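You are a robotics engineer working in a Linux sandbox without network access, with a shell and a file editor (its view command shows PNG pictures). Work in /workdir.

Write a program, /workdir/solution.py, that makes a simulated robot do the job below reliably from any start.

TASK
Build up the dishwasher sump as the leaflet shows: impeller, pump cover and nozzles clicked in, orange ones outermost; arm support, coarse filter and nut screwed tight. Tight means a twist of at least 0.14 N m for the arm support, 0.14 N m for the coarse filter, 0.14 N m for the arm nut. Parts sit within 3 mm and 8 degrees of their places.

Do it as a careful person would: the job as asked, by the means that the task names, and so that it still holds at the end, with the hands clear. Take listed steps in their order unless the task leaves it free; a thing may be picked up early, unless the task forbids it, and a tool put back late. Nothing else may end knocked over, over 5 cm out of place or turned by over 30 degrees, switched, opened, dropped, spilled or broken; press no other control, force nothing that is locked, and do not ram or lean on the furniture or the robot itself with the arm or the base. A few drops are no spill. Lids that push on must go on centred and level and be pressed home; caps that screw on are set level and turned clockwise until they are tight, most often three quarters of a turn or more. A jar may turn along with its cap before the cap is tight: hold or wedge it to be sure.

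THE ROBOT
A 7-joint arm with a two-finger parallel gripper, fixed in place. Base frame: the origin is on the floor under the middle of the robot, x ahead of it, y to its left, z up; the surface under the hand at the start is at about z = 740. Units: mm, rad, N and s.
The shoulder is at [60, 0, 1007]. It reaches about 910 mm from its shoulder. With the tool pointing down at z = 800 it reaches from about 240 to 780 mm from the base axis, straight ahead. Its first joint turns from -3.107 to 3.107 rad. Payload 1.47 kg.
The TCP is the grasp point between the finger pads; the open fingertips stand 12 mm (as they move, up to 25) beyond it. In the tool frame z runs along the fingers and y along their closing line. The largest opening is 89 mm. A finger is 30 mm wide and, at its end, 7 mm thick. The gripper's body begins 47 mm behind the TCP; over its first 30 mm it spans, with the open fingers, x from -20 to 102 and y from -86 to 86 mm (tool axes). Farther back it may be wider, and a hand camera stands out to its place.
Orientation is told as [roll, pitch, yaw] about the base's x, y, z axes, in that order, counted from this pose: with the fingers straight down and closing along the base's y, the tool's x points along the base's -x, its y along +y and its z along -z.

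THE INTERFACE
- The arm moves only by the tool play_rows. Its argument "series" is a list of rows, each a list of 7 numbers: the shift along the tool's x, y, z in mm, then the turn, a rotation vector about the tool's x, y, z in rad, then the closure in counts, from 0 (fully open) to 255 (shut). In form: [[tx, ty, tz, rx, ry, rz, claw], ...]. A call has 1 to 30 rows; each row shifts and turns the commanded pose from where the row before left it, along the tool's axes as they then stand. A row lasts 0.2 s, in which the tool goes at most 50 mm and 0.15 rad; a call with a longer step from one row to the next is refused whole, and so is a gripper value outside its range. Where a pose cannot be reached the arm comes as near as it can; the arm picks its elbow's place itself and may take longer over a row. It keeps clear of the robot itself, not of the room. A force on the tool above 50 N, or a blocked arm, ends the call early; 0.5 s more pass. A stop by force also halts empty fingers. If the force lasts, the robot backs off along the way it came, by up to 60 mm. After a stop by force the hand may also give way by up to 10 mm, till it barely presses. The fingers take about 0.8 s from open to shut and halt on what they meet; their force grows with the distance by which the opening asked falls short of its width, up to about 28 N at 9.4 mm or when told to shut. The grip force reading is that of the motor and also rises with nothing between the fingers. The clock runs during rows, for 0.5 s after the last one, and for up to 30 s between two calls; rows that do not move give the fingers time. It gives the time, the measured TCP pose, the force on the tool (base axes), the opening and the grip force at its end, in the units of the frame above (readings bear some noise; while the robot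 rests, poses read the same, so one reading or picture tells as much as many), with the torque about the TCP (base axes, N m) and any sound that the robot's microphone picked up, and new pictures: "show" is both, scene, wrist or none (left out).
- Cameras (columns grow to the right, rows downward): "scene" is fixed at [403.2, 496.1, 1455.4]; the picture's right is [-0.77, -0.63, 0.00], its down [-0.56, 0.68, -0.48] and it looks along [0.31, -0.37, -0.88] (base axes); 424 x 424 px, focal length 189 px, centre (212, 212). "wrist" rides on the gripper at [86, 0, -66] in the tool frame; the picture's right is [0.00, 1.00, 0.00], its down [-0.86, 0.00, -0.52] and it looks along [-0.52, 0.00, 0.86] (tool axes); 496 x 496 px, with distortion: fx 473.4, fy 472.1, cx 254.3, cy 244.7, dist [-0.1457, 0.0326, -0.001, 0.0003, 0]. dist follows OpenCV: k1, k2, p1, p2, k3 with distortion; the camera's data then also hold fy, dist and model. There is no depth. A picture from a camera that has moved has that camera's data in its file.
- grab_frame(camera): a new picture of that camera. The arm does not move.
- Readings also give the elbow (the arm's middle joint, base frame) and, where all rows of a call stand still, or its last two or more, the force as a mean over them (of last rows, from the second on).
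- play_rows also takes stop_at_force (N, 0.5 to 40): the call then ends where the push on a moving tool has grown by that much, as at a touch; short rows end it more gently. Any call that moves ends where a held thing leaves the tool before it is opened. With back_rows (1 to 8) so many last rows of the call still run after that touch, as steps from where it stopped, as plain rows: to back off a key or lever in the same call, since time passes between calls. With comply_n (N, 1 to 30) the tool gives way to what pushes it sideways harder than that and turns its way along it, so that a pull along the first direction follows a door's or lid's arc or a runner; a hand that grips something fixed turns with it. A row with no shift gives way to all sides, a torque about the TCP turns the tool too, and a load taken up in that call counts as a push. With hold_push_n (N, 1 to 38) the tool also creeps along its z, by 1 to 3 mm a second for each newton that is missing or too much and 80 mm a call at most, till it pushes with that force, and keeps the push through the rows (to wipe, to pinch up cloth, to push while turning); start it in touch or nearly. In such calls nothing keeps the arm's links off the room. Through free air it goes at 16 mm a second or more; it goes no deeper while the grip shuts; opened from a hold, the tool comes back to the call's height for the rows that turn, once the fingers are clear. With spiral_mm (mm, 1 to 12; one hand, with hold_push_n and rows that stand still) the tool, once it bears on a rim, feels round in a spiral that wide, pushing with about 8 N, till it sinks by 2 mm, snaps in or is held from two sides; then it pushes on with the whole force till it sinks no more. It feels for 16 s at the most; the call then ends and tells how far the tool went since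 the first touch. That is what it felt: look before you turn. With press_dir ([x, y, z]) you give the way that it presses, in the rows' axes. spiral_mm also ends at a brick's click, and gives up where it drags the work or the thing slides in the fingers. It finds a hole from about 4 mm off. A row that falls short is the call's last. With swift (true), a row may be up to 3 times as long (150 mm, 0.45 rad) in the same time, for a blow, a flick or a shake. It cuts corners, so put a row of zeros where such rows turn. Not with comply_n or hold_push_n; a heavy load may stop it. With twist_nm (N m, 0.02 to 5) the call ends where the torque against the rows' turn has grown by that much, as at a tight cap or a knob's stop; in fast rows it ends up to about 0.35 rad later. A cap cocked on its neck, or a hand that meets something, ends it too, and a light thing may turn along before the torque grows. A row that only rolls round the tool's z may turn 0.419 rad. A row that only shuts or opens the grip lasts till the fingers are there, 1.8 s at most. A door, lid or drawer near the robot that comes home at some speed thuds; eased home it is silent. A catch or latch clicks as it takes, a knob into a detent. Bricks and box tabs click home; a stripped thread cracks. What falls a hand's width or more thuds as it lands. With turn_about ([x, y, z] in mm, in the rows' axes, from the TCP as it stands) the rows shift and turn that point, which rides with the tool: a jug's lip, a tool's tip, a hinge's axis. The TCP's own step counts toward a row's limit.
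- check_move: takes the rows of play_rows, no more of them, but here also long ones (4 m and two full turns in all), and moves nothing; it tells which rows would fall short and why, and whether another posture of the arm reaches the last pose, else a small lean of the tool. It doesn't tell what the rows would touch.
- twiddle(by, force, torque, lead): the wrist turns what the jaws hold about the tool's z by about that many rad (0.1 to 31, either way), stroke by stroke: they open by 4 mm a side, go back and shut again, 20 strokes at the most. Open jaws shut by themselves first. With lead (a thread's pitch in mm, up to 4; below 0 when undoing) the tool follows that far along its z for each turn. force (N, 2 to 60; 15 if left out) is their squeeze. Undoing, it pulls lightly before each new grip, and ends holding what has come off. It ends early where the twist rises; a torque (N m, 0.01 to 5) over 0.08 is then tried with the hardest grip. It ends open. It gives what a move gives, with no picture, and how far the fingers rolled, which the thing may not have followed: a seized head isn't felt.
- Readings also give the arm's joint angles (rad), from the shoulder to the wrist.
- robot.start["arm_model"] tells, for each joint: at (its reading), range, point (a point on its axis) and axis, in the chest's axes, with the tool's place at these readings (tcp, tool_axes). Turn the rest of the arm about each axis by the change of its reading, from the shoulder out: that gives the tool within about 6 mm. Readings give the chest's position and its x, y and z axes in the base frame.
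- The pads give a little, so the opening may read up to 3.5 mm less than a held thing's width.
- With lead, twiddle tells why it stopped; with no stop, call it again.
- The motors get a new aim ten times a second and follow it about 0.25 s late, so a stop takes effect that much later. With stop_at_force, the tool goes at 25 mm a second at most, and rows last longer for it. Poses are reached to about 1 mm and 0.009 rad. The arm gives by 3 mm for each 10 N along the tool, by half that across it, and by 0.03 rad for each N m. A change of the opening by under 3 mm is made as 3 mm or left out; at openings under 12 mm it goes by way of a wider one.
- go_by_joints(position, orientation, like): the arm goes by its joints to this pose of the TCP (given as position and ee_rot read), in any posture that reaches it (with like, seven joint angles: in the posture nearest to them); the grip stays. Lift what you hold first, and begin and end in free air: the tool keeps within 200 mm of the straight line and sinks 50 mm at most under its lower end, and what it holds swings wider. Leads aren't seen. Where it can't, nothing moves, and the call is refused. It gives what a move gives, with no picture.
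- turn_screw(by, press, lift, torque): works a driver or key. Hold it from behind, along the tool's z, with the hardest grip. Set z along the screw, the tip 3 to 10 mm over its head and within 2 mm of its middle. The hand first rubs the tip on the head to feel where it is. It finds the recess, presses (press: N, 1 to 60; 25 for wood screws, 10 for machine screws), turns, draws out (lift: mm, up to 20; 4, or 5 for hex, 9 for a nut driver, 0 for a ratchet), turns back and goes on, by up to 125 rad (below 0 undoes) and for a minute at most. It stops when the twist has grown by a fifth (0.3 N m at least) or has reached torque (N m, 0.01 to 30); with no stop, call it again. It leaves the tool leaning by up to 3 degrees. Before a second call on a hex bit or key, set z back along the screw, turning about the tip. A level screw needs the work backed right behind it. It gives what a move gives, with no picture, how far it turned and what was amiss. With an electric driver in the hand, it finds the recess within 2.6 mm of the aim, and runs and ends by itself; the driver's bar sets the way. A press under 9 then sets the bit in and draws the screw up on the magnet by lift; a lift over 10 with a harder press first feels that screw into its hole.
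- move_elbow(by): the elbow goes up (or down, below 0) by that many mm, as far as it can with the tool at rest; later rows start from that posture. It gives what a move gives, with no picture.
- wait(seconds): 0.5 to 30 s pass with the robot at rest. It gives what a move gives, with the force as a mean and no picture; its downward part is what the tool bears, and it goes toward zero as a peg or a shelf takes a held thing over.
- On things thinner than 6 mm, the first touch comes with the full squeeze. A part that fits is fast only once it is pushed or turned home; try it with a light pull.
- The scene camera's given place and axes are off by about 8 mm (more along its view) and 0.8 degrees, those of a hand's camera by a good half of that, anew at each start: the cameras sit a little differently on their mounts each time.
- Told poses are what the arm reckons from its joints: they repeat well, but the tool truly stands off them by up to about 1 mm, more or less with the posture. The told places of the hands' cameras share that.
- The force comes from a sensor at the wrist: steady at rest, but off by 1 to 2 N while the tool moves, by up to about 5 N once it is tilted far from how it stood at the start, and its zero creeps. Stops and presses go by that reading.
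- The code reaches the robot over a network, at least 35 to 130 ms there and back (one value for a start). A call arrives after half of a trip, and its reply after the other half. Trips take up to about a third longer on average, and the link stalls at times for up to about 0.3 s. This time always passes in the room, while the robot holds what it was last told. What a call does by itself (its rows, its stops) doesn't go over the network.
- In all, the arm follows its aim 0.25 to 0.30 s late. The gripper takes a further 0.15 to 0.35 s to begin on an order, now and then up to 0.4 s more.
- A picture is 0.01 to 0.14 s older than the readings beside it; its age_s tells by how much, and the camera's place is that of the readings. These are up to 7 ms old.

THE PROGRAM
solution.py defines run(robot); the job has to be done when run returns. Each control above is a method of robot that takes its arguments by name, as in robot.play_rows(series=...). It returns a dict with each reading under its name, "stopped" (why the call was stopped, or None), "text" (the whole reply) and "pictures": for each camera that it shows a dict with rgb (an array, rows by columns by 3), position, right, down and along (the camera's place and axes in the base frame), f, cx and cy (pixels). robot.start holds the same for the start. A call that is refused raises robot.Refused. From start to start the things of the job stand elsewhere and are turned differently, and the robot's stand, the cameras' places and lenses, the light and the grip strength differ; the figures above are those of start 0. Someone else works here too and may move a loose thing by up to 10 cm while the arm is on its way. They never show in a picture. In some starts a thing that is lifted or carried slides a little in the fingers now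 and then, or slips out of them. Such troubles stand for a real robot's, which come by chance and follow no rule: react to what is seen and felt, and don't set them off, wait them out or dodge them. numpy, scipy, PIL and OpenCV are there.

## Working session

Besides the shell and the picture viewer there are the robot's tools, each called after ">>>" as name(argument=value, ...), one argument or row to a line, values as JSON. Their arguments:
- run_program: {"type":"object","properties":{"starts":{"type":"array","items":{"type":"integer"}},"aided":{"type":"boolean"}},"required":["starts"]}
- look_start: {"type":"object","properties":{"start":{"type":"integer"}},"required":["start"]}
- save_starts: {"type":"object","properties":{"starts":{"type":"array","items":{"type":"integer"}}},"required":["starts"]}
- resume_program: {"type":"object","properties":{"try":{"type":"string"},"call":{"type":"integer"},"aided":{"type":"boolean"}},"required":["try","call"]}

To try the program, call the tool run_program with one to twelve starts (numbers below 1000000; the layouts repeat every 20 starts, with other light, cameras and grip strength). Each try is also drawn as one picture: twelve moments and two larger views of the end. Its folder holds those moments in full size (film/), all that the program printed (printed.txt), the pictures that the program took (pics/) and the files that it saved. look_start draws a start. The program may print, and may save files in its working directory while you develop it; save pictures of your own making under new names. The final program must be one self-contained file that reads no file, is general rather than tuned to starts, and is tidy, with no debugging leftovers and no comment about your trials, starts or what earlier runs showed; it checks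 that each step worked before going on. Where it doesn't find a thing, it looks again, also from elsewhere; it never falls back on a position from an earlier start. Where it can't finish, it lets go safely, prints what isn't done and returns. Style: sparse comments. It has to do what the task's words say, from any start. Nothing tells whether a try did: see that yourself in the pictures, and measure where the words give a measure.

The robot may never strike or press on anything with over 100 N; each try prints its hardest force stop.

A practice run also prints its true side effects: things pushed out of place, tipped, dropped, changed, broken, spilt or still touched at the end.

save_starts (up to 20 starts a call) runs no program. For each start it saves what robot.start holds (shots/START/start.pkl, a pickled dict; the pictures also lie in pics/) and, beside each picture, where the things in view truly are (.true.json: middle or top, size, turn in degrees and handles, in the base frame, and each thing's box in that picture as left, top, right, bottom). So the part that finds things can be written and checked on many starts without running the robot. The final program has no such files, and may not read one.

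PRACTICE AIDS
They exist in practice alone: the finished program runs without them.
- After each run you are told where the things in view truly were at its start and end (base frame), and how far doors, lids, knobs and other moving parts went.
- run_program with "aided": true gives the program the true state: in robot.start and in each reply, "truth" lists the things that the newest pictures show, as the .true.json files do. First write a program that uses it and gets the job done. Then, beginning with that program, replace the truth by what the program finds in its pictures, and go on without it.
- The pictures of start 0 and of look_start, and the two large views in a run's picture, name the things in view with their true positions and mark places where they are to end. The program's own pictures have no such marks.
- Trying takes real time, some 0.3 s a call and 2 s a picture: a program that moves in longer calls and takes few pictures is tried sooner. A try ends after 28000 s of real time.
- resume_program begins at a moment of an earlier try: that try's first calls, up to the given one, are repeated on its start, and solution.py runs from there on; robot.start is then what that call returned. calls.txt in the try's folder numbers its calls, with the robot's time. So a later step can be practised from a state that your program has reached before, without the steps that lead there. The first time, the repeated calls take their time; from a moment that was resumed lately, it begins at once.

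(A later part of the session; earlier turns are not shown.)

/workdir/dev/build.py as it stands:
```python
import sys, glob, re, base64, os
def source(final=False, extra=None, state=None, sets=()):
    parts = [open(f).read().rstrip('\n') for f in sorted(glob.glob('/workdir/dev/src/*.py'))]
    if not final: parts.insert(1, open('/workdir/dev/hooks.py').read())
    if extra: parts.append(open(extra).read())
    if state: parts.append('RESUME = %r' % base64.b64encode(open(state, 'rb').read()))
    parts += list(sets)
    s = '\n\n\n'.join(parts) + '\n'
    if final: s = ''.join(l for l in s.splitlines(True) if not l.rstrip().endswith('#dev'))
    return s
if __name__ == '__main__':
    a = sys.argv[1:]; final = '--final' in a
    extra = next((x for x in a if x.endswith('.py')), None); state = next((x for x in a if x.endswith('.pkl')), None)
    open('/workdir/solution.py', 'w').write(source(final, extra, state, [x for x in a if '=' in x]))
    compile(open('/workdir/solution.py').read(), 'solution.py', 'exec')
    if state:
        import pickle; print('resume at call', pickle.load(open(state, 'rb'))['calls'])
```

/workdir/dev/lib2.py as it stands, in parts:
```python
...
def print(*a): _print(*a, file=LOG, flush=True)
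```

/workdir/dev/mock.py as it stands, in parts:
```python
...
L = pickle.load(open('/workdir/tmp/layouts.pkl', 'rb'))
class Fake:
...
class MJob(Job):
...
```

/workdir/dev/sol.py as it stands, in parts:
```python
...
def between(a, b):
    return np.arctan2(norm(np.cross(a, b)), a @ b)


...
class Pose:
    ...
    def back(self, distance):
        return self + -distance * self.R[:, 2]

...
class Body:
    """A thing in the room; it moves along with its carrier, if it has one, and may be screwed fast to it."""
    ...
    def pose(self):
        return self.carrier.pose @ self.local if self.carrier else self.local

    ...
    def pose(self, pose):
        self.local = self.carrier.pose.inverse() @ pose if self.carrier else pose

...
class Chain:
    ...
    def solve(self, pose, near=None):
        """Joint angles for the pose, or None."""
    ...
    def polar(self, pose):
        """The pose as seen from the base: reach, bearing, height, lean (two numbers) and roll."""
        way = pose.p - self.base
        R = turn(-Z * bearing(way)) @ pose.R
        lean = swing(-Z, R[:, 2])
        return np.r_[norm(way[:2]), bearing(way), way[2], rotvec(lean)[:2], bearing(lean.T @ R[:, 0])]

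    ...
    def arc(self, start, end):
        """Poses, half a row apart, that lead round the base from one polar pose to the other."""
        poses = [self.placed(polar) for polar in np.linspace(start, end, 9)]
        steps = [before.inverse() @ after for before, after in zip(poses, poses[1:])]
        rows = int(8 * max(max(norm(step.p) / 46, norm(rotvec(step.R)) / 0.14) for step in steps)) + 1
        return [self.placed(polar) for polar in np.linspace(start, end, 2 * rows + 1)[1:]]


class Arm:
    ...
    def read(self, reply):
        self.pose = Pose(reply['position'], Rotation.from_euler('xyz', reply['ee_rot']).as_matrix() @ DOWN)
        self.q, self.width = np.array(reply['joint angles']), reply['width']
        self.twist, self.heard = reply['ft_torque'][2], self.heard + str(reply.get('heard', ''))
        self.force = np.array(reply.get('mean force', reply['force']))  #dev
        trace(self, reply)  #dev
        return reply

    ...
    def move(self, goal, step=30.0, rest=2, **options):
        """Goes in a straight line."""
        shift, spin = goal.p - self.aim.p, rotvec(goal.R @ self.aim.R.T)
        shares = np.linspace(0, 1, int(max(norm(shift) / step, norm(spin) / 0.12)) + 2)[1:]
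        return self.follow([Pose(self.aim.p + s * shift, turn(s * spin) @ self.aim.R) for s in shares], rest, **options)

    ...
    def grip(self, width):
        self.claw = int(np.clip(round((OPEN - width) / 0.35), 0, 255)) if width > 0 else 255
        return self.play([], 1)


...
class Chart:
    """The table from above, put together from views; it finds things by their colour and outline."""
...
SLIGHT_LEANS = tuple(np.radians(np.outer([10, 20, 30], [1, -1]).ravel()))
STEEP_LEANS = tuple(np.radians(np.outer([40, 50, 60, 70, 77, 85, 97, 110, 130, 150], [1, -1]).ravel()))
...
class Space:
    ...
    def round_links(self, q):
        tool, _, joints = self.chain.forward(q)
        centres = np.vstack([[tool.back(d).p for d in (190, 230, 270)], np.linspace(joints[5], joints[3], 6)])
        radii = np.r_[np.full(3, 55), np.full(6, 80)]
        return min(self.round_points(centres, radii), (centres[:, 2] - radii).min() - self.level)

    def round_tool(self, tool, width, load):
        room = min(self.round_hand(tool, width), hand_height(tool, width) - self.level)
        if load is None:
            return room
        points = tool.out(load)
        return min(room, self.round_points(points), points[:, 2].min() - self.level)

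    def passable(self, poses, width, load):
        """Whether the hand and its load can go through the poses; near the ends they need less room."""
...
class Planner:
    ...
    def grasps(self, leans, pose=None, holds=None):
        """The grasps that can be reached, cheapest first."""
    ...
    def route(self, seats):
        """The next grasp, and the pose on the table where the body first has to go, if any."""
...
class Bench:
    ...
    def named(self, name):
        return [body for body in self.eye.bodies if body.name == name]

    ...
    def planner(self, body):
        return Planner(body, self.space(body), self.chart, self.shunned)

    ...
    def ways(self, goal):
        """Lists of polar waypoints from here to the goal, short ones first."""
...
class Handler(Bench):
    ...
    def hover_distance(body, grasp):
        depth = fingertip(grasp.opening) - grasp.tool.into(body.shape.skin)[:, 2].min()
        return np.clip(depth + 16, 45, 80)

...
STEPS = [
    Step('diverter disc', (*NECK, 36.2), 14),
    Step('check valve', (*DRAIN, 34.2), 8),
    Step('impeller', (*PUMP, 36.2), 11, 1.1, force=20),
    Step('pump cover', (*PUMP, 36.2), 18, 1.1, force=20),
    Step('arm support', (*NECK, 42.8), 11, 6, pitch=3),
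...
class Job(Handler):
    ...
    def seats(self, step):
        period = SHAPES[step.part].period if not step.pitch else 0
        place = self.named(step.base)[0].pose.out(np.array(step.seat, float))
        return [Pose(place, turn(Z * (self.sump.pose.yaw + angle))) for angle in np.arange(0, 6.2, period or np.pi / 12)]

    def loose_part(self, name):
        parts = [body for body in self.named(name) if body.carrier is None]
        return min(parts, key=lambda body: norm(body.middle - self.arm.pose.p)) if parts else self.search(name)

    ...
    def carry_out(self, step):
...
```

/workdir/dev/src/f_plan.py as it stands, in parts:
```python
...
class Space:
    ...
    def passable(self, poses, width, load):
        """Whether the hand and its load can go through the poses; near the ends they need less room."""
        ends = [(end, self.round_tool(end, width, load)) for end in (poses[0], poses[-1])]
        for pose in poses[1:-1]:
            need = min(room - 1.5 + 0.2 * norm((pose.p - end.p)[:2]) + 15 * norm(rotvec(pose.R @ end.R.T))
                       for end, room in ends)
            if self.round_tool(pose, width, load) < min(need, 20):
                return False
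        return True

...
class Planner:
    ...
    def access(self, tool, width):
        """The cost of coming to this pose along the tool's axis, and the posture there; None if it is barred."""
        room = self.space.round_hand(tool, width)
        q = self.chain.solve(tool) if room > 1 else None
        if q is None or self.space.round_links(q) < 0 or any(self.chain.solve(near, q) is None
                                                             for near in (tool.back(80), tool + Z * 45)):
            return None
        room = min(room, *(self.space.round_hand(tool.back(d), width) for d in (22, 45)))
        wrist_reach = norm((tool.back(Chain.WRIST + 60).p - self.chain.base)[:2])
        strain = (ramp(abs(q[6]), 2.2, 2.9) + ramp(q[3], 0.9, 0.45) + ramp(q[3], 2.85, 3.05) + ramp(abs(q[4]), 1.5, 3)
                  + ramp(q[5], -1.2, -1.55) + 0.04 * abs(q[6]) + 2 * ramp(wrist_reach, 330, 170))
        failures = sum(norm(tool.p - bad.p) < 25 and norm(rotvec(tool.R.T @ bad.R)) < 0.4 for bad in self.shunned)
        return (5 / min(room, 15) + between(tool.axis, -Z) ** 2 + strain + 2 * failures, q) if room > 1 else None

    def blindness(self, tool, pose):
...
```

```bash
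cd /workdir/dev; export OMP_NUM_THREADS=1 OPENBLAS_NUM_THREADS=1; (timeout 570 python3 mock.py 16 0 1 2 3 4 5 6 8 > ../tmp/m1.txt 2>&1 & timeout 570 python3 mock.py 10 11 12 13 14 15 17 18 19 > ../tmp/m2.txt 2>&1; wait); cat ../tmp/m1.txt ../tmp/m2.txt | cut -c1-330
```

```text
16 FAIL arm support: the way is barred ['persist', 'carry_out', 'fetch', 'pick', 'travel'] views 12 picks 4 calls 66 sim 119 cpu 21 ['jump@arm support'] ['the way is barred', 'the way is barred', 'the way is barred', 'the way is barred'] [('arm supp', 85), ('arm supp', 85), ('arm supp', 85), ('arm supp', 85)]
0 ok views 12 picks 23 calls 252 sim 448 cpu 24 [] [] [('arm supp', 77), ('coarse f', 60), ('orange n', 10)]
1 ok views 12 picks 22 calls 239 sim 441 cpu 19 [] [] [('arm supp', -110), ('arm supp', 77), ('coarse f', 70)]
2 ok views 12 picks 22 calls 240 sim 431 cpu 16 [] [] [('arm supp', 77), ('coarse f', 60)]
3 ok views 12 picks 23 calls 249 sim 438 cpu 20 [] [] [('arm supp', 85), ('coarse f', 70), ('blue noz', 20)]
4 ok views 12 picks 22 calls 240 sim 410 cpu 17 ['noik@arm nut'] [] [('arm supp', 77)]
5 ok views 12 picks 23 calls 250 sim 449 cpu 19 ['noik@arm support'] [] [('arm supp', 77), ('coarse f', 70), ('orange n', -30)]
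6 ok views 12 picks 22 calls 242 sim 434 cpu 18 [] [] [('arm supp', 85)]
8 ok views 12 picks 26 calls 285 sim 499 cpu 35 [] [] [('arm supp', -97), ('arm supp', 77), ('filter s', 40), ('coarse f', -40), ('blue noz', 10), ('blue noz', 20)]
10 ok views 12 picks 24 calls 261 sim 455 cpu 32 [] [] [('arm supp', 110), ('arm supp', 77), ('coarse f', -40), ('orange n', 20)]
11 ok views 12 picks 24 calls 261 sim 460 cpu 27 [] [] [('arm supp', 110), ('arm supp', 77), ('coarse f', -60), ('blue noz', -30), ('blue noz', -30)]
12 ok views 12 picks 22 calls 240 sim 432 cpu 19 [] [] [('arm supp', 85), ('coarse f', 70)]
13 ok views 12 picks 24 calls 263 sim 460 cpu 26 [] [] [('arm supp', 85), ('coarse f', 60), ('bearing ', 40), ('orange n', 20)]
14 ok views 12 picks 24 calls 263 sim 450 cpu 31 ['jump@diverter disc', 'noik@diverter disc'] [] [('arm supp', 130), ('arm supp', 77), ('coarse f', -60)]
15 ok views 12 picks 25 calls 274 sim 475 cpu 32 [] [] [('arm supp', 110), ('arm supp', 77), ('coarse f', 70), ('blue noz', 20)]
17 ok views 12 picks 25 calls 272 sim 469 cpu 33 [] [] [('arm supp', -110), ('arm supp', 77), ('blue noz', -20), ('orange n', -20)]
18 ok views 12 picks 23 calls 252 sim 460 cpu 24 [] [] [('arm supp', 85), ('coarse f', 70), ('blue noz', -30), ('blue noz', 10)]
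19 ok views 12 picks 24 calls 263 sim 469 cpu 29 ['jump@diverter disc', 'noik@diverter disc'] [] [('arm supp', 77), ('coarse f', 60), ('blue noz', -20)]
```

```bash
cd /workdir/dev; export OMP_NUM_THREADS=1 OPENBLAS_NUM_THREADS=1; cat > mock2.py <<'E'
from mock import *
k = int(sys.argv[1]); upto = int(sys.argv[2])
r = Fake(k); job = r.job = MJob(r); job.picks = 0
job.eye.bodies = [Body(n, Pose(p, R)) for n, p, R in L[k]['bodies']]; job.chart = Chart.__new__(Chart); job.chart.table = L[k]['table']; job.eye.calibrated = True
job.eye.fit = lambda body, *a, **k: (body.pose, 1.0)
job.arm.move(job.arm.pose + Z * (1120 - job.arm.pose.p[2]))
for job.done in range(upto): job.carry_out(STEPS[job.done])
job.done = upto; step = STEPS[upto]; body = job.loose_part(step.part)
G = job.planner(body).grasps((0, *SLIGHT_LEANS, *STEEP_LEANS))
print([(round(np.degrees(g.lean)), round(g.cost, 1), g.hold.width) for g in G])
grasp, rest = job.planner(body).route(job.seats(step))
tool = body.pose @ grasp.tool; goal = tool.back(job.hover_distance(body, grasp)); job.arm.grip(grasp.opening)
print(body.middle, body.pose.axis, tool.p, tool.axis, job.chain.polar(goal), job.chain.polar(job.arm.aim), job.chain.solve(goal), job.named('leaflet')[0].middle)
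space = job.space()
for way in job.ways(goal):
    legs = [job.chain.arc(a, b) for a, b in zip(way, way[1:]) if np.abs(a - b).max() > 1e-6]; poses = [job.arm.aim] + sum(legs, [])
    rooms = [round(space.round_tool(p, job.arm.width, None)) for p in poses]
    q = job.arm.q; why = 'ok'
    for i, p in enumerate(poses[2::2]):
        q2 = job.chain.solve(p, q)
        if q2 is None: why = 'noik %d/%d %s' % (i, len(poses) // 2, q); break
        q = q2
        if space.round_links(q) < -5: why = 'links %d/%d' % (i, len(poses) // 2); break
    print(len(way), space.passable(poses, job.arm.width, None), min(rooms), rooms[-8:], why)
E
python3 mock2.py 16 4
```

```text
[(110, np.float64(0.8), 30), (97, np.float64(0.8), 30), (110, np.float64(0.8), 30), (110, np.float64(0.9), 30), (110, np.float64(1.0), 30), (97, np.float64(1.1), 30), (85, np.float64(1.3), 30), (-110, np.float64(1.3), 30), (-110, np.float64(1.3), 30), (110, np.float64(1.4), 20), (97, np.float64(1.4), 20), (110, np.float64(1.4), 20), (110, np.float64(1.5), 20), (-110, np.float64(1.5), 30), (97, np.float64(1.5), 20), (-97, np.float64(1.5), 30), (130, np.float64(1.7), 20), (-110, np.float64(1.8), 30), (130, np.float64(2.0), 20), (130, np.float64(2.0), 20), (-97, np.float64(2.1), 30), (110, np.float64(2.1), 84), (-97, np.float64(2.1), 20), (97, np.float64(2.1), 84), (110, np.float64(2.2), 84), (110, np.float64(2.2), 84), (130, np.float64(2.2), 84), (97, np.float64(2.2), 84), (-130, np.float64(2.2), 84), (130, np.float64(2.2), 84), (-85, np.float64(2.2), 30), (130, np.float64(2.2), 84), (-130, np.float64(2.3), 84), (-130, np.float64(2.3), 84), (130, np.float64(2.4), 84), (85, np.float64(2.4), 84), (-130, np.float64(2.4), 84), (-97, np.float64(2.4), 20), (-110, np.float64(2.5), 84), (-130, np.float64(2.5), 84), (150,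 np.float64(2.5), 84), (-150, np.float64(2.6), 84), (150, np.float64(2.6), 84), (97, np.float64(2.6), 84), (-110, np.float64(2.6), 84), (150, np.float64(2.7), 84), (-130, np.float64(2.7), 84), (150, np.float64(2.7), 84), (110, np.float64(2.7), 84), (-130, np.float64(2.7), 84), (-97, np.float64(2.7), 84), (-97, np.float64(2.8), 84), (130, np.float64(2.8), 84), (130, np.float64(2.9), 20), (-110, np.float64(3.0), 84), (-110, np.float64(3.1), 84), (-150, np.float64(3.1), 84), (-85, np.float64(3.1), 84), (130, np.float64(3.2), 84), (-150, np.float64(3.3), 84), (150, np.float64(3.3), 84), (150, np.float64(3.5), 84), (-97, np.float64(3.6), 84), (150, np.float64(3.7), 84), (-130, np.float64(4.5), 84), (110, np.float64(6.8), 84)]
[678.07 -21.93 765.45] [ 0.79  0.5  -0.36] [677.33 -16.71 783.83] [-0.22 -0.44 -0.87] [630.49   0.02 835.6   -0.46   0.24   0.59] [496.72   0.4  853.57  -0.     0.    -0.12] [ 0.2   1.   -0.05  0.93 -0.37  1.53 -0.37] [771.48 372.85 870.6 ]
2 False -5 [21, 12, 4, -3, -5, -5, 1, 19] ok
3 False -2 [9, 3, -2, -2, 0, 15, 17, 19] ok
3 False -5 [21, 12, 4, -3, -5, -5, 1, 19] ok
4 False -2 [9, 3, -2, -2, 0, 15, 17, 19] ok
3 False 7 [8, 8, 7, 14, 14, 14, 16, 19] ok
3 False -5 [25, 18, 8, 1, -5, -5, 0, 19] ok
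4 False 8 [11, 9, 8, 14, 14, 14, 16, 19] ok
3 False 14 [22, 21, 22, 23, 16, 14, 15, 19] ok
3 False -4 [25, 25, 15, 6, -2, -4, 0, 19] ok
4 False 14 [25, 25, 25, 23, 16, 14, 15, 19] ok
3 False 15 [25, 25, 25, 25, 25, 19, 15, 19] ok
3 False -4 [25, 25, 17, 7, -1, -4, 0, 19] ok
4 False 15 [25, 25, 25, 25, 25, 19, 15, 19] ok
3 False 14 [25, 25, 25, 25, 17, 14, 15, 19] noik 6/10 [ 0.24  0.77 -0.04  0.97 -0.33  1.66 -0.34]
3 False -2 [25, 25, 23, 12, 3, -2, 0, 19] ok
4 False 14 [25, 25, 25, 25, 17, 14, 15, 19] noik 9/13 [ 0.24  0.78 -0.04  0.9  -0.34  1.71 -0.35]
3 False 16 [25, 25, 25, 25, 25, 20, 16, 19] ok
3 False -2 [25, 25, 23, 12, 3, -2, 0, 19] ok
4 False 16 [25, 25, 25, 25, 25, 20, 16, 19] ok
6 False 16 [25, 25, 25, 25, 25, 20, 16, 19] ok
3 False 15 [25, 25, 25, 25, 25, 19, 15, 19] ok
3 False 0 [25, 25, 25, 14, 5, 0, 2, 19] ok
4 False 15 [25, 25, 25, 25, 25, 19, 15, 19] ok
6 False 15 [25, 25, 25, 25, 25, 19, 15, 19] ok
3 False 8 [25, 17, 10, 9, 8, 11, 16, 19] ok
3 False -5 [24, 16, 8, 3, -3, -5, 0, 19] ok
4 False 8 [25, 17, 10, 9, 8, 11, 16, 19] ok
6 False 8 [25, 17, 10, 9, 8, 11, 16, 19] ok
3 False 15 [25, 25, 25, 25, 25, 23, 15, 19] ok
3 False 2 [25, 25, 25, 22, 11, 4, 2, 19] ok
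4 False 15 [25, 25, 25, 25, 25, 23, 15, 19] ok
6 False 15 [25, 25, 25, 25, 25, 23, 15, 19] ok
```

```bash
cd /workdir/dev; export OMP_NUM_THREADS=1 OPENBLAS_NUM_THREADS=1; python3 - <<'E'
s=open('src/f_plan.py').read()
s=s.replace("ends = [(end, self.round_tool(end, width, load)) for end in (poses[0], poses[-1])]","ends = [(end, min(self.round_tool(end, width, load), 12)) for end in (poses[0], poses[-1])]")
s=s.replace("""        return (5 / min(room, 15) + between(tool.axis, -Z) ** 2 + strain + 2 * failures, q) if room > 1 else None
""","""        if room > 1 and failures < 2:
            return 5 / min(room, 15) + between(tool.axis, -Z) ** 2 + strain + 2 * failures, q
        return None
""")
open('src/f_plan.py','w').write(s)
E
(timeout 570 python3 mock.py 16 9 > ../tmp/m1.txt 2>&1 & timeout 570 python3 mock.py 14 7 > ../tmp/m2.txt 2>&1; wait); cat ../tmp/m1.txt ../tmp/m2.txt | cut -c1-330; cp -r src src_v3; cd ..; python3 dev/build.py PROBE=False
```

```text
16 ok views 12 picks 26 calls 283 sim 480 cpu 38 [] [] [('arm supp', 85), ('coarse f', 70), ('blue noz', 10), ('blue noz', 30), ('orange n', 20)]
9 ok views 12 picks 23 calls 251 sim 444 cpu 22 ['jump@arm support'] [] [('arm supp', 77), ('coarse f', 60), ('blue noz', 70), ('blue noz', 85)]
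14 ok views 12 picks 24 calls 263 sim 448 cpu 36 ['jump@diverter disc', 'noik@diverter disc'] [] [('arm supp', 130), ('arm supp', 77), ('coarse f', -60)]
7 ok views 12 picks 26 calls 285 sim 502 cpu 35 [] [] [('arm supp', 130), ('arm supp', 77), ('coarse f', 70), ('blue noz', 85)]
```

>>> run_program(
  starts=[61,64,67,68,69,74,76,77],
  aided=true,
)

```text
start 61: the program ran to its end; ended at 1168 s after 509 calls; force stops 0; side effects: none; picture: runs/022_start61/film.png
truly, at the start (base frame, mm): dishwasher sump middle [517.0, 29.0, 776.0], turned -93.0 degrees; diverter disc middle [379.0, -210.0, 748.0], turned 97.0 degrees; filter screen middle [522.0, 352.0, 748.0], turned -98.0 degrees; fine filter middle [648.0, -330.0, 783.0], turned -164.0 degrees; bearing ring middle [365.0, 439.0, 745.0], turned -88.0 degrees; spray arm middle [295.0, -2.0, 750.0], turned -90.0 degrees; thrust washer middle [293.0, 442.0, 744.0], turned -19.0 degrees; pump impeller middle [424.0, -302.0, 749.0], turned 1.0 degrees; pump cover middle [273.0, -213.0, 752.0], turned -23.0 degrees; arm support middle [520.0, -229.0, 765.0], turned 73.0 degrees; coarse filter middle [429.0, -405.0, 774.0], turned -130.0 degrees; orange nozzle middle [287.0, 585.0, 749.0], turned -73.0 degrees; blue nozzle middle [295.0, 508.0, 749.0], turned -60.0 degrees; blue nozzle middle [272.0, 246.0, 749.0], turned 43.0 degrees; blue nozzle middle [361.0, 180.0, 749.0], turned 179.0 degrees; blue nozzle middle [401.0, 533.0, 749.0], turned -76.0 degrees
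truly, at the end (base frame, mm): dishwasher sump middle [517.0, 29.0, 776.0], turned -93.0 degrees; filter screen middle [516.0, 29.0, 814.0], turned -92.0 degrees; fine filter middle [520.0, 99.0, 787.0], turned -121.0 degrees; spray arm middle [513.0, -36.0, 866.0], turned 86.0 degrees; thrust washer middle [513.0, -36.0, 880.0], turned -153.0 degrees; coarse filter middle [520.0, 99.0, 799.0], turned 141.0 degrees; orange nozzle middle [522.0, 103.0, 875.0], turned -45.0 degrees; blue nozzle middle [519.0, 59.0, 875.0], turned -84.0 degrees; blue nozzle middle [508.0, -131.0, 875.0], turned -157.0 degrees; blue nozzle middle [510.0, -86.0, 875.0], turned -96.0 degrees; blue nozzle middle [516.0, 14.0, 875.0], turned -118.0 degrees; arm nut middle [514.0, -36.0, 893.0], turned -130.0 degrees

start 64: the program ran to its end; ended at 793 s after 325 calls; force stops 0; side effects: none; picture: runs/022_start64/film.png
truly, at the start (base frame, mm): dishwasher sump middle [513.0, 363.0, 776.0], turned 43.0 degrees; check valve middle [800.0, 155.0, 752.0], turned 18.0 degrees; diverter disc middle [621.0, -53.0, 748.0], turned 151.0 degrees; filter screen middle [302.0, 647.0, 748.0], turned 131.0 degrees; fine filter middle [720.0, 295.0, 783.0], turned -108.0 degrees; bearing ring middle [31.0, 616.0, 745.0], turned -119.0 degrees; spray arm middle [343.0, 272.0, 750.0], turned -45.0 degrees; thrust washer middle [187.0, 567.0, 744.0], turned 67.0 degrees; pump impeller middle [369.0, 157.0, 749.0], turned -143.0 degrees; pump cover middle [485.0, 120.0, 752.0], turned -66.0 degrees; arm support middle [575.0, 165.0, 765.0], turned -132.0 degrees; coarse filter middle [700.0, 98.0, 791.0], turned -38.0 degrees; arm nut middle [-34.0, 638.0, 748.0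], turned -67.0 degrees; nozzle holder middle [165.0, 468.0, 745.0], turned -45.0 degrees
truly, at the end (base frame, mm): dishwasher sump middle [513.0, 363.0, 776.0], turned 43.0 degrees; filter screen middle [513.0, 363.0, 814.0], turned 43.0 degrees; spray arm middle [560.0, 401.0, 892.0], turned -137.0 degrees; thrust washer middle [187.0, 567.0, 744.0], turned 67.0 degrees; coarse filter middle [462.0, 315.0, 799.0], turned 169.0 degrees; orange nozzle middle [110.0, 408.0, 749.0], turned 117.0 degrees; blue nozzle middle [48.0, 679.0, 749.0], turned -115.0 degrees; orange nozzle middle [92.0, 579.0, 749.0], turned -64.0 degrees; arm nut middle [-34.0, 638.0, 748.0], turned -67.0 degrees
Stopped, as the spray arm was not found. Not done: spray arm, blue nozzle, blue nozzle, orange nozzle, blue nozzle, blue nozzle, orange nozzle, thrust washer, arm nut

start 67: the program ran to its end; ended at 1183 s after 531 calls; force stops 0; side effects: none; picture: runs/022_start67/film.png
truly, at the start (base frame, mm): dishwasher sump middle [650.0, 100.0, 776.0], turned -90.0 degrees; check valve middle [743.0, -368.0, 752.0], turned 41.0 degrees; diverter disc middle [704.0, -125.0, 748.0], turned 75.0 degrees; filter screen middle [674.0, 391.0, 748.0], turned -91.0 degrees; fine filter middle [481.0, -202.0, 783.0], turned 143.0 degrees; spray arm middle [485.0, 100.0, 750.0], turned -90.0 degrees; pump impeller middle [697.0, -269.0, 749.0], turned -115.0 degrees; pump cover middle [423.0, -56.0, 752.0], turned -176.0 degrees; arm support middle [893.0, 39.0, 765.0], turned 39.0 degrees; coarse filter middle [548.0, -414.0, 774.0], turned -110.0 degrees
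truly, at the end (base frame, mm): dishwasher sump middle [650.0, 100.0, 776.0], turned -90.0 degrees; filter screen middle [650.0, 100.0, 814.0], turned -90.0 degrees; spray arm middle [649.0, 35.0, 866.0], turned 90.0 degrees; thrust washer middle [650.0, 35.0, 880.0], turned -14.0 degrees; arm support middle [650.0, 35.0, 839.0], turned 44.0 degrees; coarse filter middle [650.0, 170.0, 799.0], turned 141.0 degrees; blue nozzle middle [649.0, 85.0, 875.0], turned -6.0 degrees; blue nozzle middle [649.0, -15.0, 875.0], turned -117.0 degrees; blue nozzle middle [650.0, -60.0, 875.0], turned 139.0 degrees; orange nozzle middle [650.0, -105.0, 875.0], turned 70.0 degrees; arm nut middle [650.0, 35.0, 893.0], turned 130.0 degrees

start 68: the program ran to its end; ended at 1094 s after 491 calls; force stops 0; side effects: none; picture: runs/022_start68/film.png
truly, at the start (base frame, mm): dishwasher sump middle [643.0, 223.0, 776.0], turned -102.0 degrees; check valve middle [403.0, -108.0, 752.0], turned -4.0 degrees; diverter disc middle [635.0, 3.0, 748.0], turned -176.0 degrees; filter screen middle [654.0, 561.0, 748.0], turned -84.0 degrees; fine filter middle [497.0, -3.0, 783.0], turned -25.0 degrees; bearing ring middle [436.0, 577.0, 745.0], turned -121.0 degrees; spray arm middle [387.0, 182.0, 750.0], turned -86.0 degrees; pump impeller middle [399.0, -229.0, 749.0], turned -106.0 degrees; pump cover middle [464.0, -159.0, 752.0], turned 85.0 degrees; arm support middle [767.0, -15.0, 765.0], turned 50.0 degrees; coarse filter middle [702.0, -197.0, 774.0], turned -84.0 degrees; orange nozzle middle [500.0, 155.0, 749.0], turned -107.0 degrees; blue nozzle middle [379.0, 557.0, 749.0], turned 115.0 degrees; blue nozzle middle [451.0, 310.0, 749.0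], turned -148.0 degrees; orange nozzle middle [380.0, 380.0, 749.0], turned 175.0 degrees; arm nut middle [356.0, 434.0, 748.0], turned -130.0 degrees
truly, at the end (base frame, mm): dishwasher sump middle [643.0, 223.0, 776.0], turned -102.0 degrees; filter screen middle [643.0, 222.0, 814.0], turned -102.0 degrees; spray arm middle [629.0, 159.0, 866.0], turned -170.0 degrees; arm support middle [629.0, 159.0, 839.0], turned 112.0 degrees; coarse filter middle [657.0, 291.0, 799.0], turned 160.0 degrees; arm nut middle [656.0, 111.0, 817.0], turned -38.0 degrees
Stopped, as there is no way to take the arm nut. Not done: arm nut

start 69: the program ran to its end; ended at 905 s after 398 calls; force stops 0; side effects: none; picture: runs/022_start69/film.png
truly, at the start (base frame, mm): dishwasher sump middle [443.0, 112.0, 776.0], turned -89.0 degrees; diverter disc middle [411.0, -104.0, 748.0], turned -103.0 degrees; filter screen middle [491.0, 414.0, 748.0], turned -96.0 degrees; fine filter middle [654.0, -299.0, 783.0], turned 121.0 degrees; spray arm middle [279.0, 62.0, 750.0], turned 87.0 degrees; pump impeller middle [286.0, -314.0, 749.0], turned -138.0 degrees; pump cover middle [520.0, -355.0, 752.0], turned 107.0 degrees; arm support middle [614.0, -121.0, 765.0], turned -133.0 degrees; coarse filter middle [397.0, -240.0, 774.0], turned -115.0 degrees; blue nozzle middle [604.0, 83.0, 749.0], turned 179.0 degrees; sump leaflet middle [715.0, 358.0, 873.0], turned -86.0 degrees; nozzle holder middle [298.0, 365.0, 745.0], turned -90.0 degrees
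truly, at the end (base frame, mm): dishwasher sump middle [443.0, 112.0, 776.0], turned -89.0 degrees; filter screen middle [443.0, 113.0, 814.0], turned -89.0 degrees; spray arm middle [445.0, 47.0, 866.0], turned -87.0 degrees; thrust washer middle [445.0, 48.0, 880.0], turned 143.0 degrees; arm support middle [444.0, 47.0, 839.0], turned 54.0 degrees; coarse filter middle [442.0, 182.0, 799.0], turned 161.0 degrees; orange nozzle middle [453.0, -92.0, 875.0], turned 111.0 degrees; blue nozzle middle [442.0, 97.0, 875.0], turned -161.0 degrees; blue nozzle middle [450.0, -47.0, 875.0], turned 97.0 degrees; blue nozzle middle [439.0, 142.0, 875.0], turned 110.0 degrees; blue nozzle middle [448.0, -3.0, 875.0], turned 29.0 degrees; orange nozzle middle [437.0, 187.0, 875.0], turned 4.0 degrees; arm nut middle [367.0, 38.0, 819.0], turned -82.0 degrees
Stopped, as there is no way to take the arm nut. Not done: arm nut

start 74: the program ran to its end; ended at 1114 s after 497 calls; force stops 0; side effects: none; picture: runs/022_start74/film.png
truly, at the start (base frame, mm): dishwasher sump middle [600.0, 100.0, 776.0], turned -90.0 degrees; check valve middle [380.0, -134.0, 752.0], turned 36.0 degrees; diverter disc middle [465.0, -232.0, 748.0], turned -115.0 degrees; filter screen middle [601.0, 456.0, 748.0], turned -92.0 degrees; fine filter middle [747.0, -187.0, 783.0], turned 153.0 degrees; bearing ring middle [509.0, 643.0, 745.0], turned -137.0 degrees; spray arm middle [435.0, 100.0, 750.0], turned -90.0 degrees; thrust washer middle [466.0, 519.0, 744.0], turned -29.0 degrees; pump impeller middle [440.0, -116.0, 749.0], turned 73.0 degrees; pump cover middle [543.0, -138.0, 752.0], turned -11.0 degrees; arm support middle [848.0, 34.0, 765.0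], turned 34.0 degrees; coarse filter middle [469.0, -383.0, 774.0], turned -110.0 degrees; arm nut middle [464.0, 579.0, 748.0], turned 104.0 degrees
truly, at the end (base frame, mm): dishwasher sump middle [600.0, 100.0, 776.0], turned -90.0 degrees; filter screen middle [599.0, 100.0, 814.0], turned -90.0 degrees; fine filter middle [598.0, 170.0, 787.0], turned -176.0 degrees; spray arm middle [600.0, 35.0, 866.0], turned 90.0 degrees; thrust washer middle [600.0, 35.0, 880.0], turned -164.0 degrees; coarse filter middle [599.0, 170.0, 799.0], turned 141.0 degrees; blue nozzle middle [600.0, 130.0, 875.0], turned -111.0 degrees; blue nozzle middle [600.0, -60.0, 875.0], turned -157.0 degrees; blue nozzle middle [600.0, -15.0, 875.0], turned 45.0 degrees; blue nozzle middle [600.0, 85.0, 875.0], turned 162.0 degrees; orange nozzle middle [600.0, 175.0, 875.0], turned 63.0 degrees; arm nut middle [600.0, 35.0, 893.0], turned 175.0 degrees

start 76: the program ran to its end; ended at 1080 s after 480 calls; force stops 0; side effects: none; picture: runs/022_start76/film.png
truly, at the start (base frame, mm): dishwasher sump middle [567.0, 196.0, 776.0], turned -89.0 degrees; diverter disc middle [370.0, -126.0, 748.0], turned 133.0 degrees; filter screen middle [570.0, 510.0, 748.0], turned -90.0 degrees; fine filter middle [744.0, -179.0, 783.0], turned 147.0 degrees; bearing ring middle [372.0, 584.0, 745.0], turned -82.0 degrees; spray arm middle [385.0, 200.0, 750.0], turned -90.0 degrees; thrust washer middle [322.0, 359.0, 744.0], turned -156.0 degrees; pump impeller middle [322.0, 159.0, 749.0], turned 178.0 degrees; pump cover middle [531.0, -28.0, 752.0], turned -65.0 degrees; arm support middle [678.0, -22.0, 765.0], turned 33.0 degrees; coarse filter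 middle [389.0, -284.0, 774.0], turned -127.0 degrees; orange nozzle middle [414.0, 702.0, 749.0], turned 134.0 degrees; blue nozzle middle [487.0, 714.0, 749.0], turned -44.0 degrees; blue nozzle middle [327.0, 515.0, 749.0], turned 156.0 degrees; blue nozzle middle [327.0, 272.0, 749.0], turned -50.0 degrees; orange nozzle middle [449.0, 223.0, 749.0], turned 93.0 degrees
truly, at the end (base frame, mm): dishwasher sump middle [566.0, 195.0, 776.0], turned -89.0 degrees; filter screen middle [566.0, 195.0, 814.0], turned -89.0 degrees; fine filter middle [564.0, 265.0, 787.0], turned -166.0 degrees; spray arm middle [568.0, 130.0, 866.0], turned 94.0 degrees; thrust washer middle [568.0, 130.0, 880.0], turned 84.0 degrees; arm support middle [568.0, 130.0, 839.0], turned 68.0 degrees; coarse filter middle [564.0, 265.0, 799.0], turned 158.0 degrees; orange nozzle middle [559.0, 270.0, 875.0], turned 130.0 degrees; blue nozzle middle [565.0, 180.0, 875.0], turned 11.0 degrees; blue nozzle middle [562.0, 225.0, 875.0], turned -57.0 degrees; blue nozzle middle [575.0, 35.0, 875.0], turned -29.0 degrees; blue nozzle middle [572.0, 80.0, 875.0], turned 102.0 degrees; orange nozzle middle [578.0, -9.0, 875.0], turned 96.0 degrees; arm nut middle [568.0, 130.0, 893.0], turned 42.0 degrees; sump leaflet middle [790.0, 372.0, 873.0], turned -95.0 degrees

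start 77: the program ran to its end; ended at 1144 s after 491 calls; force stops 0; side effects: none; picture: runs/022_start77/film.png
truly, at the start (base frame, mm): dishwasher sump middle [486.0, -4.0, 776.0], turned -6.0 degrees; check valve middle [548.0, -176.0, 752.0], turned -145.0 degrees; diverter disc middle [401.0, -174.0, 748.0], turned -100.0 degrees; filter screen middle [513.0, 276.0, 748.0], turned -93.0 degrees; fine filter middle [701.0, -448.0, 783.0], turned -117.0 degrees; bearing ring middle [356.0, 337.0, 745.0], turned 162.0 degrees; spray arm middle [282.0, -147.0, 750.0], turned 89.0 degrees; pump impeller middle [558.0, -527.0, 749.0], turned 39.0 degrees; pump cover middle [340.0, -492.0, 752.0], turned 156.0 degrees; arm support middle [703.0, -288.0, 765.0], turned 34.0 degrees; coarse filter middle [378.0, -312.0, 791.0], turned -76.0 degrees
truly, at the end (base frame, mm): dishwasher sump middle [486.0, -4.0, 776.0], turned -6.0 degrees; filter screen middle [486.0, -4.0, 814.0], turned -6.0 degrees; fine filter middle [417.0, 3.0, 787.0], turned -93.0 degrees; spray arm middle [551.0, -11.0, 866.0], turned -6.0 degrees; thrust washer middle [551.0, -11.0, 880.0], turned -80.0 degrees; arm support middle [551.0, -11.0, 839.0], turned 53.0 degrees; coarse filter middle [417.0, 3.0, 799.0], turned 137.0 degrees; orange nozzle middle [412.0, 4.0, 875.0], turned 114.0 degrees; blue nozzle middle [457.0, -1.0, 875.0], turned -70.0 degrees; blue nozzle middle [502.0, -6.0, 875.0], turned -126.0 degrees; blue nozzle middle [601.0, -17.0, 875.0], turned -103.0 degrees; arm nut middle [551.0, -11.0, 893.0], turned 62.0 degrees; sump leaflet middle [788.0, 33.0, 873.0], turned -92.0 degrees; nozzle holder middle [348.0, 215.0, 745.0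], turned -90.0 degrees
```

```bash
cd /workdir; for d in runs/022*; do echo "== $d $(grep '=== STEP' $d/log.txt | tail -1)"; grep "TROUBLE\|LOST\|search\|unwind\|missing \['\|thud\|left the" $d/log.txt | cut -c1-200 | head -12; done
```

```text
== runs/022_start61 [506 1164] === STEP 18 end after call 506 cpu 80
[243 602] TROUBLE the fingers did not close on the blue nozzle
[247 610] search blue nozzle None [361.62 180.51 749.39] [272.1  209.37 749.39]
[339 794] TROUBLE the blue nozzle did not click in
[363 836] TROUBLE the blue nozzle did not click in
[410 921]    . play_ {'series': 3} p [291.7, 439.9, 805.1] F [0.2 0.4 0.9] T [-0.06, 0.04, 0.0] w 0.0 STOP in row 3: the held thing left the tool; the commanded pose is now the measured one  
[410 921] TROUBLE a move was stopped in row 3: the held thing left the tool; the commanded pose is now the measured one
[411 922] LOST thrust washer [292.66 441.52 783.12]
[413 926] search thrust washer None [292.66 441.52 783.12] [293.89 441.72 743.44]
== runs/022_start64 [234 557] === STEP 9 spray arm after call 234 cpu 51
[242 578]    . play_ {'series': 2} p [561.3, 408.3, 943.1] F [-0.4  0.8  0.5] T [-0.12, -0.03, -0.01] w 0.0 STOP in row 2: the held thing left the tool; the commanded pose is now the measured one  
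[242 578] TROUBLE a move was stopped in row 2: the held thing left the tool; the commanded pose is now the measured one
[243 579] LOST spray arm [561.07 408.44 912.24]
[245 583] search spray arm None [561.07 408.44 912.24] []
[253 606] unwind [ 2.24 -0.74 -1.55  1.49 -1.01  1.17  0.52]
[259 621] search spray arm 13 [561.07 408.44 912.24] []
[271 652] search spray arm -6 [561.07 408.44 912.24] []
[271 652] TROUBLE the spray arm was not found
[279 674] unwind [ 2.24 -0.75 -1.54  1.5  -1.01  1.17  0.53]
[285 689] search spray arm 13 None []
[297 720] search spray arm -6 None []
[297 720] TROUBLE the spray arm was not found
== runs/022_start67 [520 1163] === STEP 18 end after call 520 cpu 82
[337 776] TROUBLE the blue nozzle did not click in
== runs/022_start68 [434 945] === STEP 17 arm nut after call 434 cpu 91
[152 391]    . play_ {'series': 30} p [585.0, 498.4, 902.7] F [0.4 0.  0.5] T [-0.03, 0.09, 0.02] w 0.0 STOP in row 4: the held thing left the tool; the commanded pose is now the measured one  
[152 391] TROUBLE a move was stopped in row 4: the held thing left the tool; the commanded pose is now the measured one
[153 392] LOST filter screen [589.66 499.24 879.27]
[155 395] search filter screen None [589.66 499.24 879.27] [627.52 541.89 748.45]
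[161 407]    . play_ {'series': 3} p [627.2, 541.8, 811.6] F [0.1 0.2 0.5] T [-0.05, 0.04, -0.01] w 0.0 STOP in row 3: the held thing left the tool; the commanded pose is now the measured one  
[161 407] TROUBLE a move was stopped in row 3: the held thing left the tool; the commanded pose is now the measured one
[162 408] LOST filter screen [627.7  541.85 787.75]
[164 411] search filter screen None [627.7  541.85 787.75] [628.19 540.79 748.45]
[213 520]    . play_ {'series': 3} p [522.2, -175.9, 892.1] F [ 0.1 -0.3  0.5] T [0.04, 0.02, 0.01] w 0.0 STOP in row 3: the held thing left the tool; the commanded pose is now the measured one  
[213 520] TROUBLE a move was stopped in row 3: the held thing left the tool; the commanded pose is now the measured one
[214 522] LOST coarse filter [ 522.19 -175.9   830.35]
[216 525] search coarse filter None [ 522.19 -175.9   830.35] [ 523.11 -185.25  790.55]
== runs/022_start69 [373 843] === STEP 17 arm nut after call 373 cpu 69
[9 21] unwind [ 2.03 -0.56 -1.74  1.51 -0.77  1.04  0.42]
[393 888]    . play_ {'series': 29, 'twist_nm': 0.12} p [444.1, 46.9, 919.7] F [ 0.7 -0.4  2. ] T [-0.12, -0.06, -0.01] w 0.0 STOP in row 3: the held thing left the tool; the commanded pose is now the
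[393 888] TROUBLE the fingers lost the arm nut
[394 889] LOST arm nut [444.75  46.85 899.58]
[396 894] search arm nut None [444.75  46.85 899.58] [343.45  22.69 747.92]
[396 894] TROUBLE there is no way to take the arm nut
[396 894] TROUBLE there is no way to take the arm nut
[396 894] TROUBLE there is no way to take the arm nut
== runs/022_start74 [494 1110] === STEP 18 end after call 494 cpu 83
[377 837] TROUBLE the orange nozzle did not click in
== runs/022_start76 [477 1076] === STEP 18 end after call 477 cpu 75
[34 106] unwind [ 2.37 -0.73 -1.94  1.93 -0.78  1.07  0.47]
[149 371] unwind [-0.26  0.99 -0.02  0.81  0.01  1.36  0.01]
== runs/022_start77 [480 1126] === STEP 18 end after call 480 cpu 77
```

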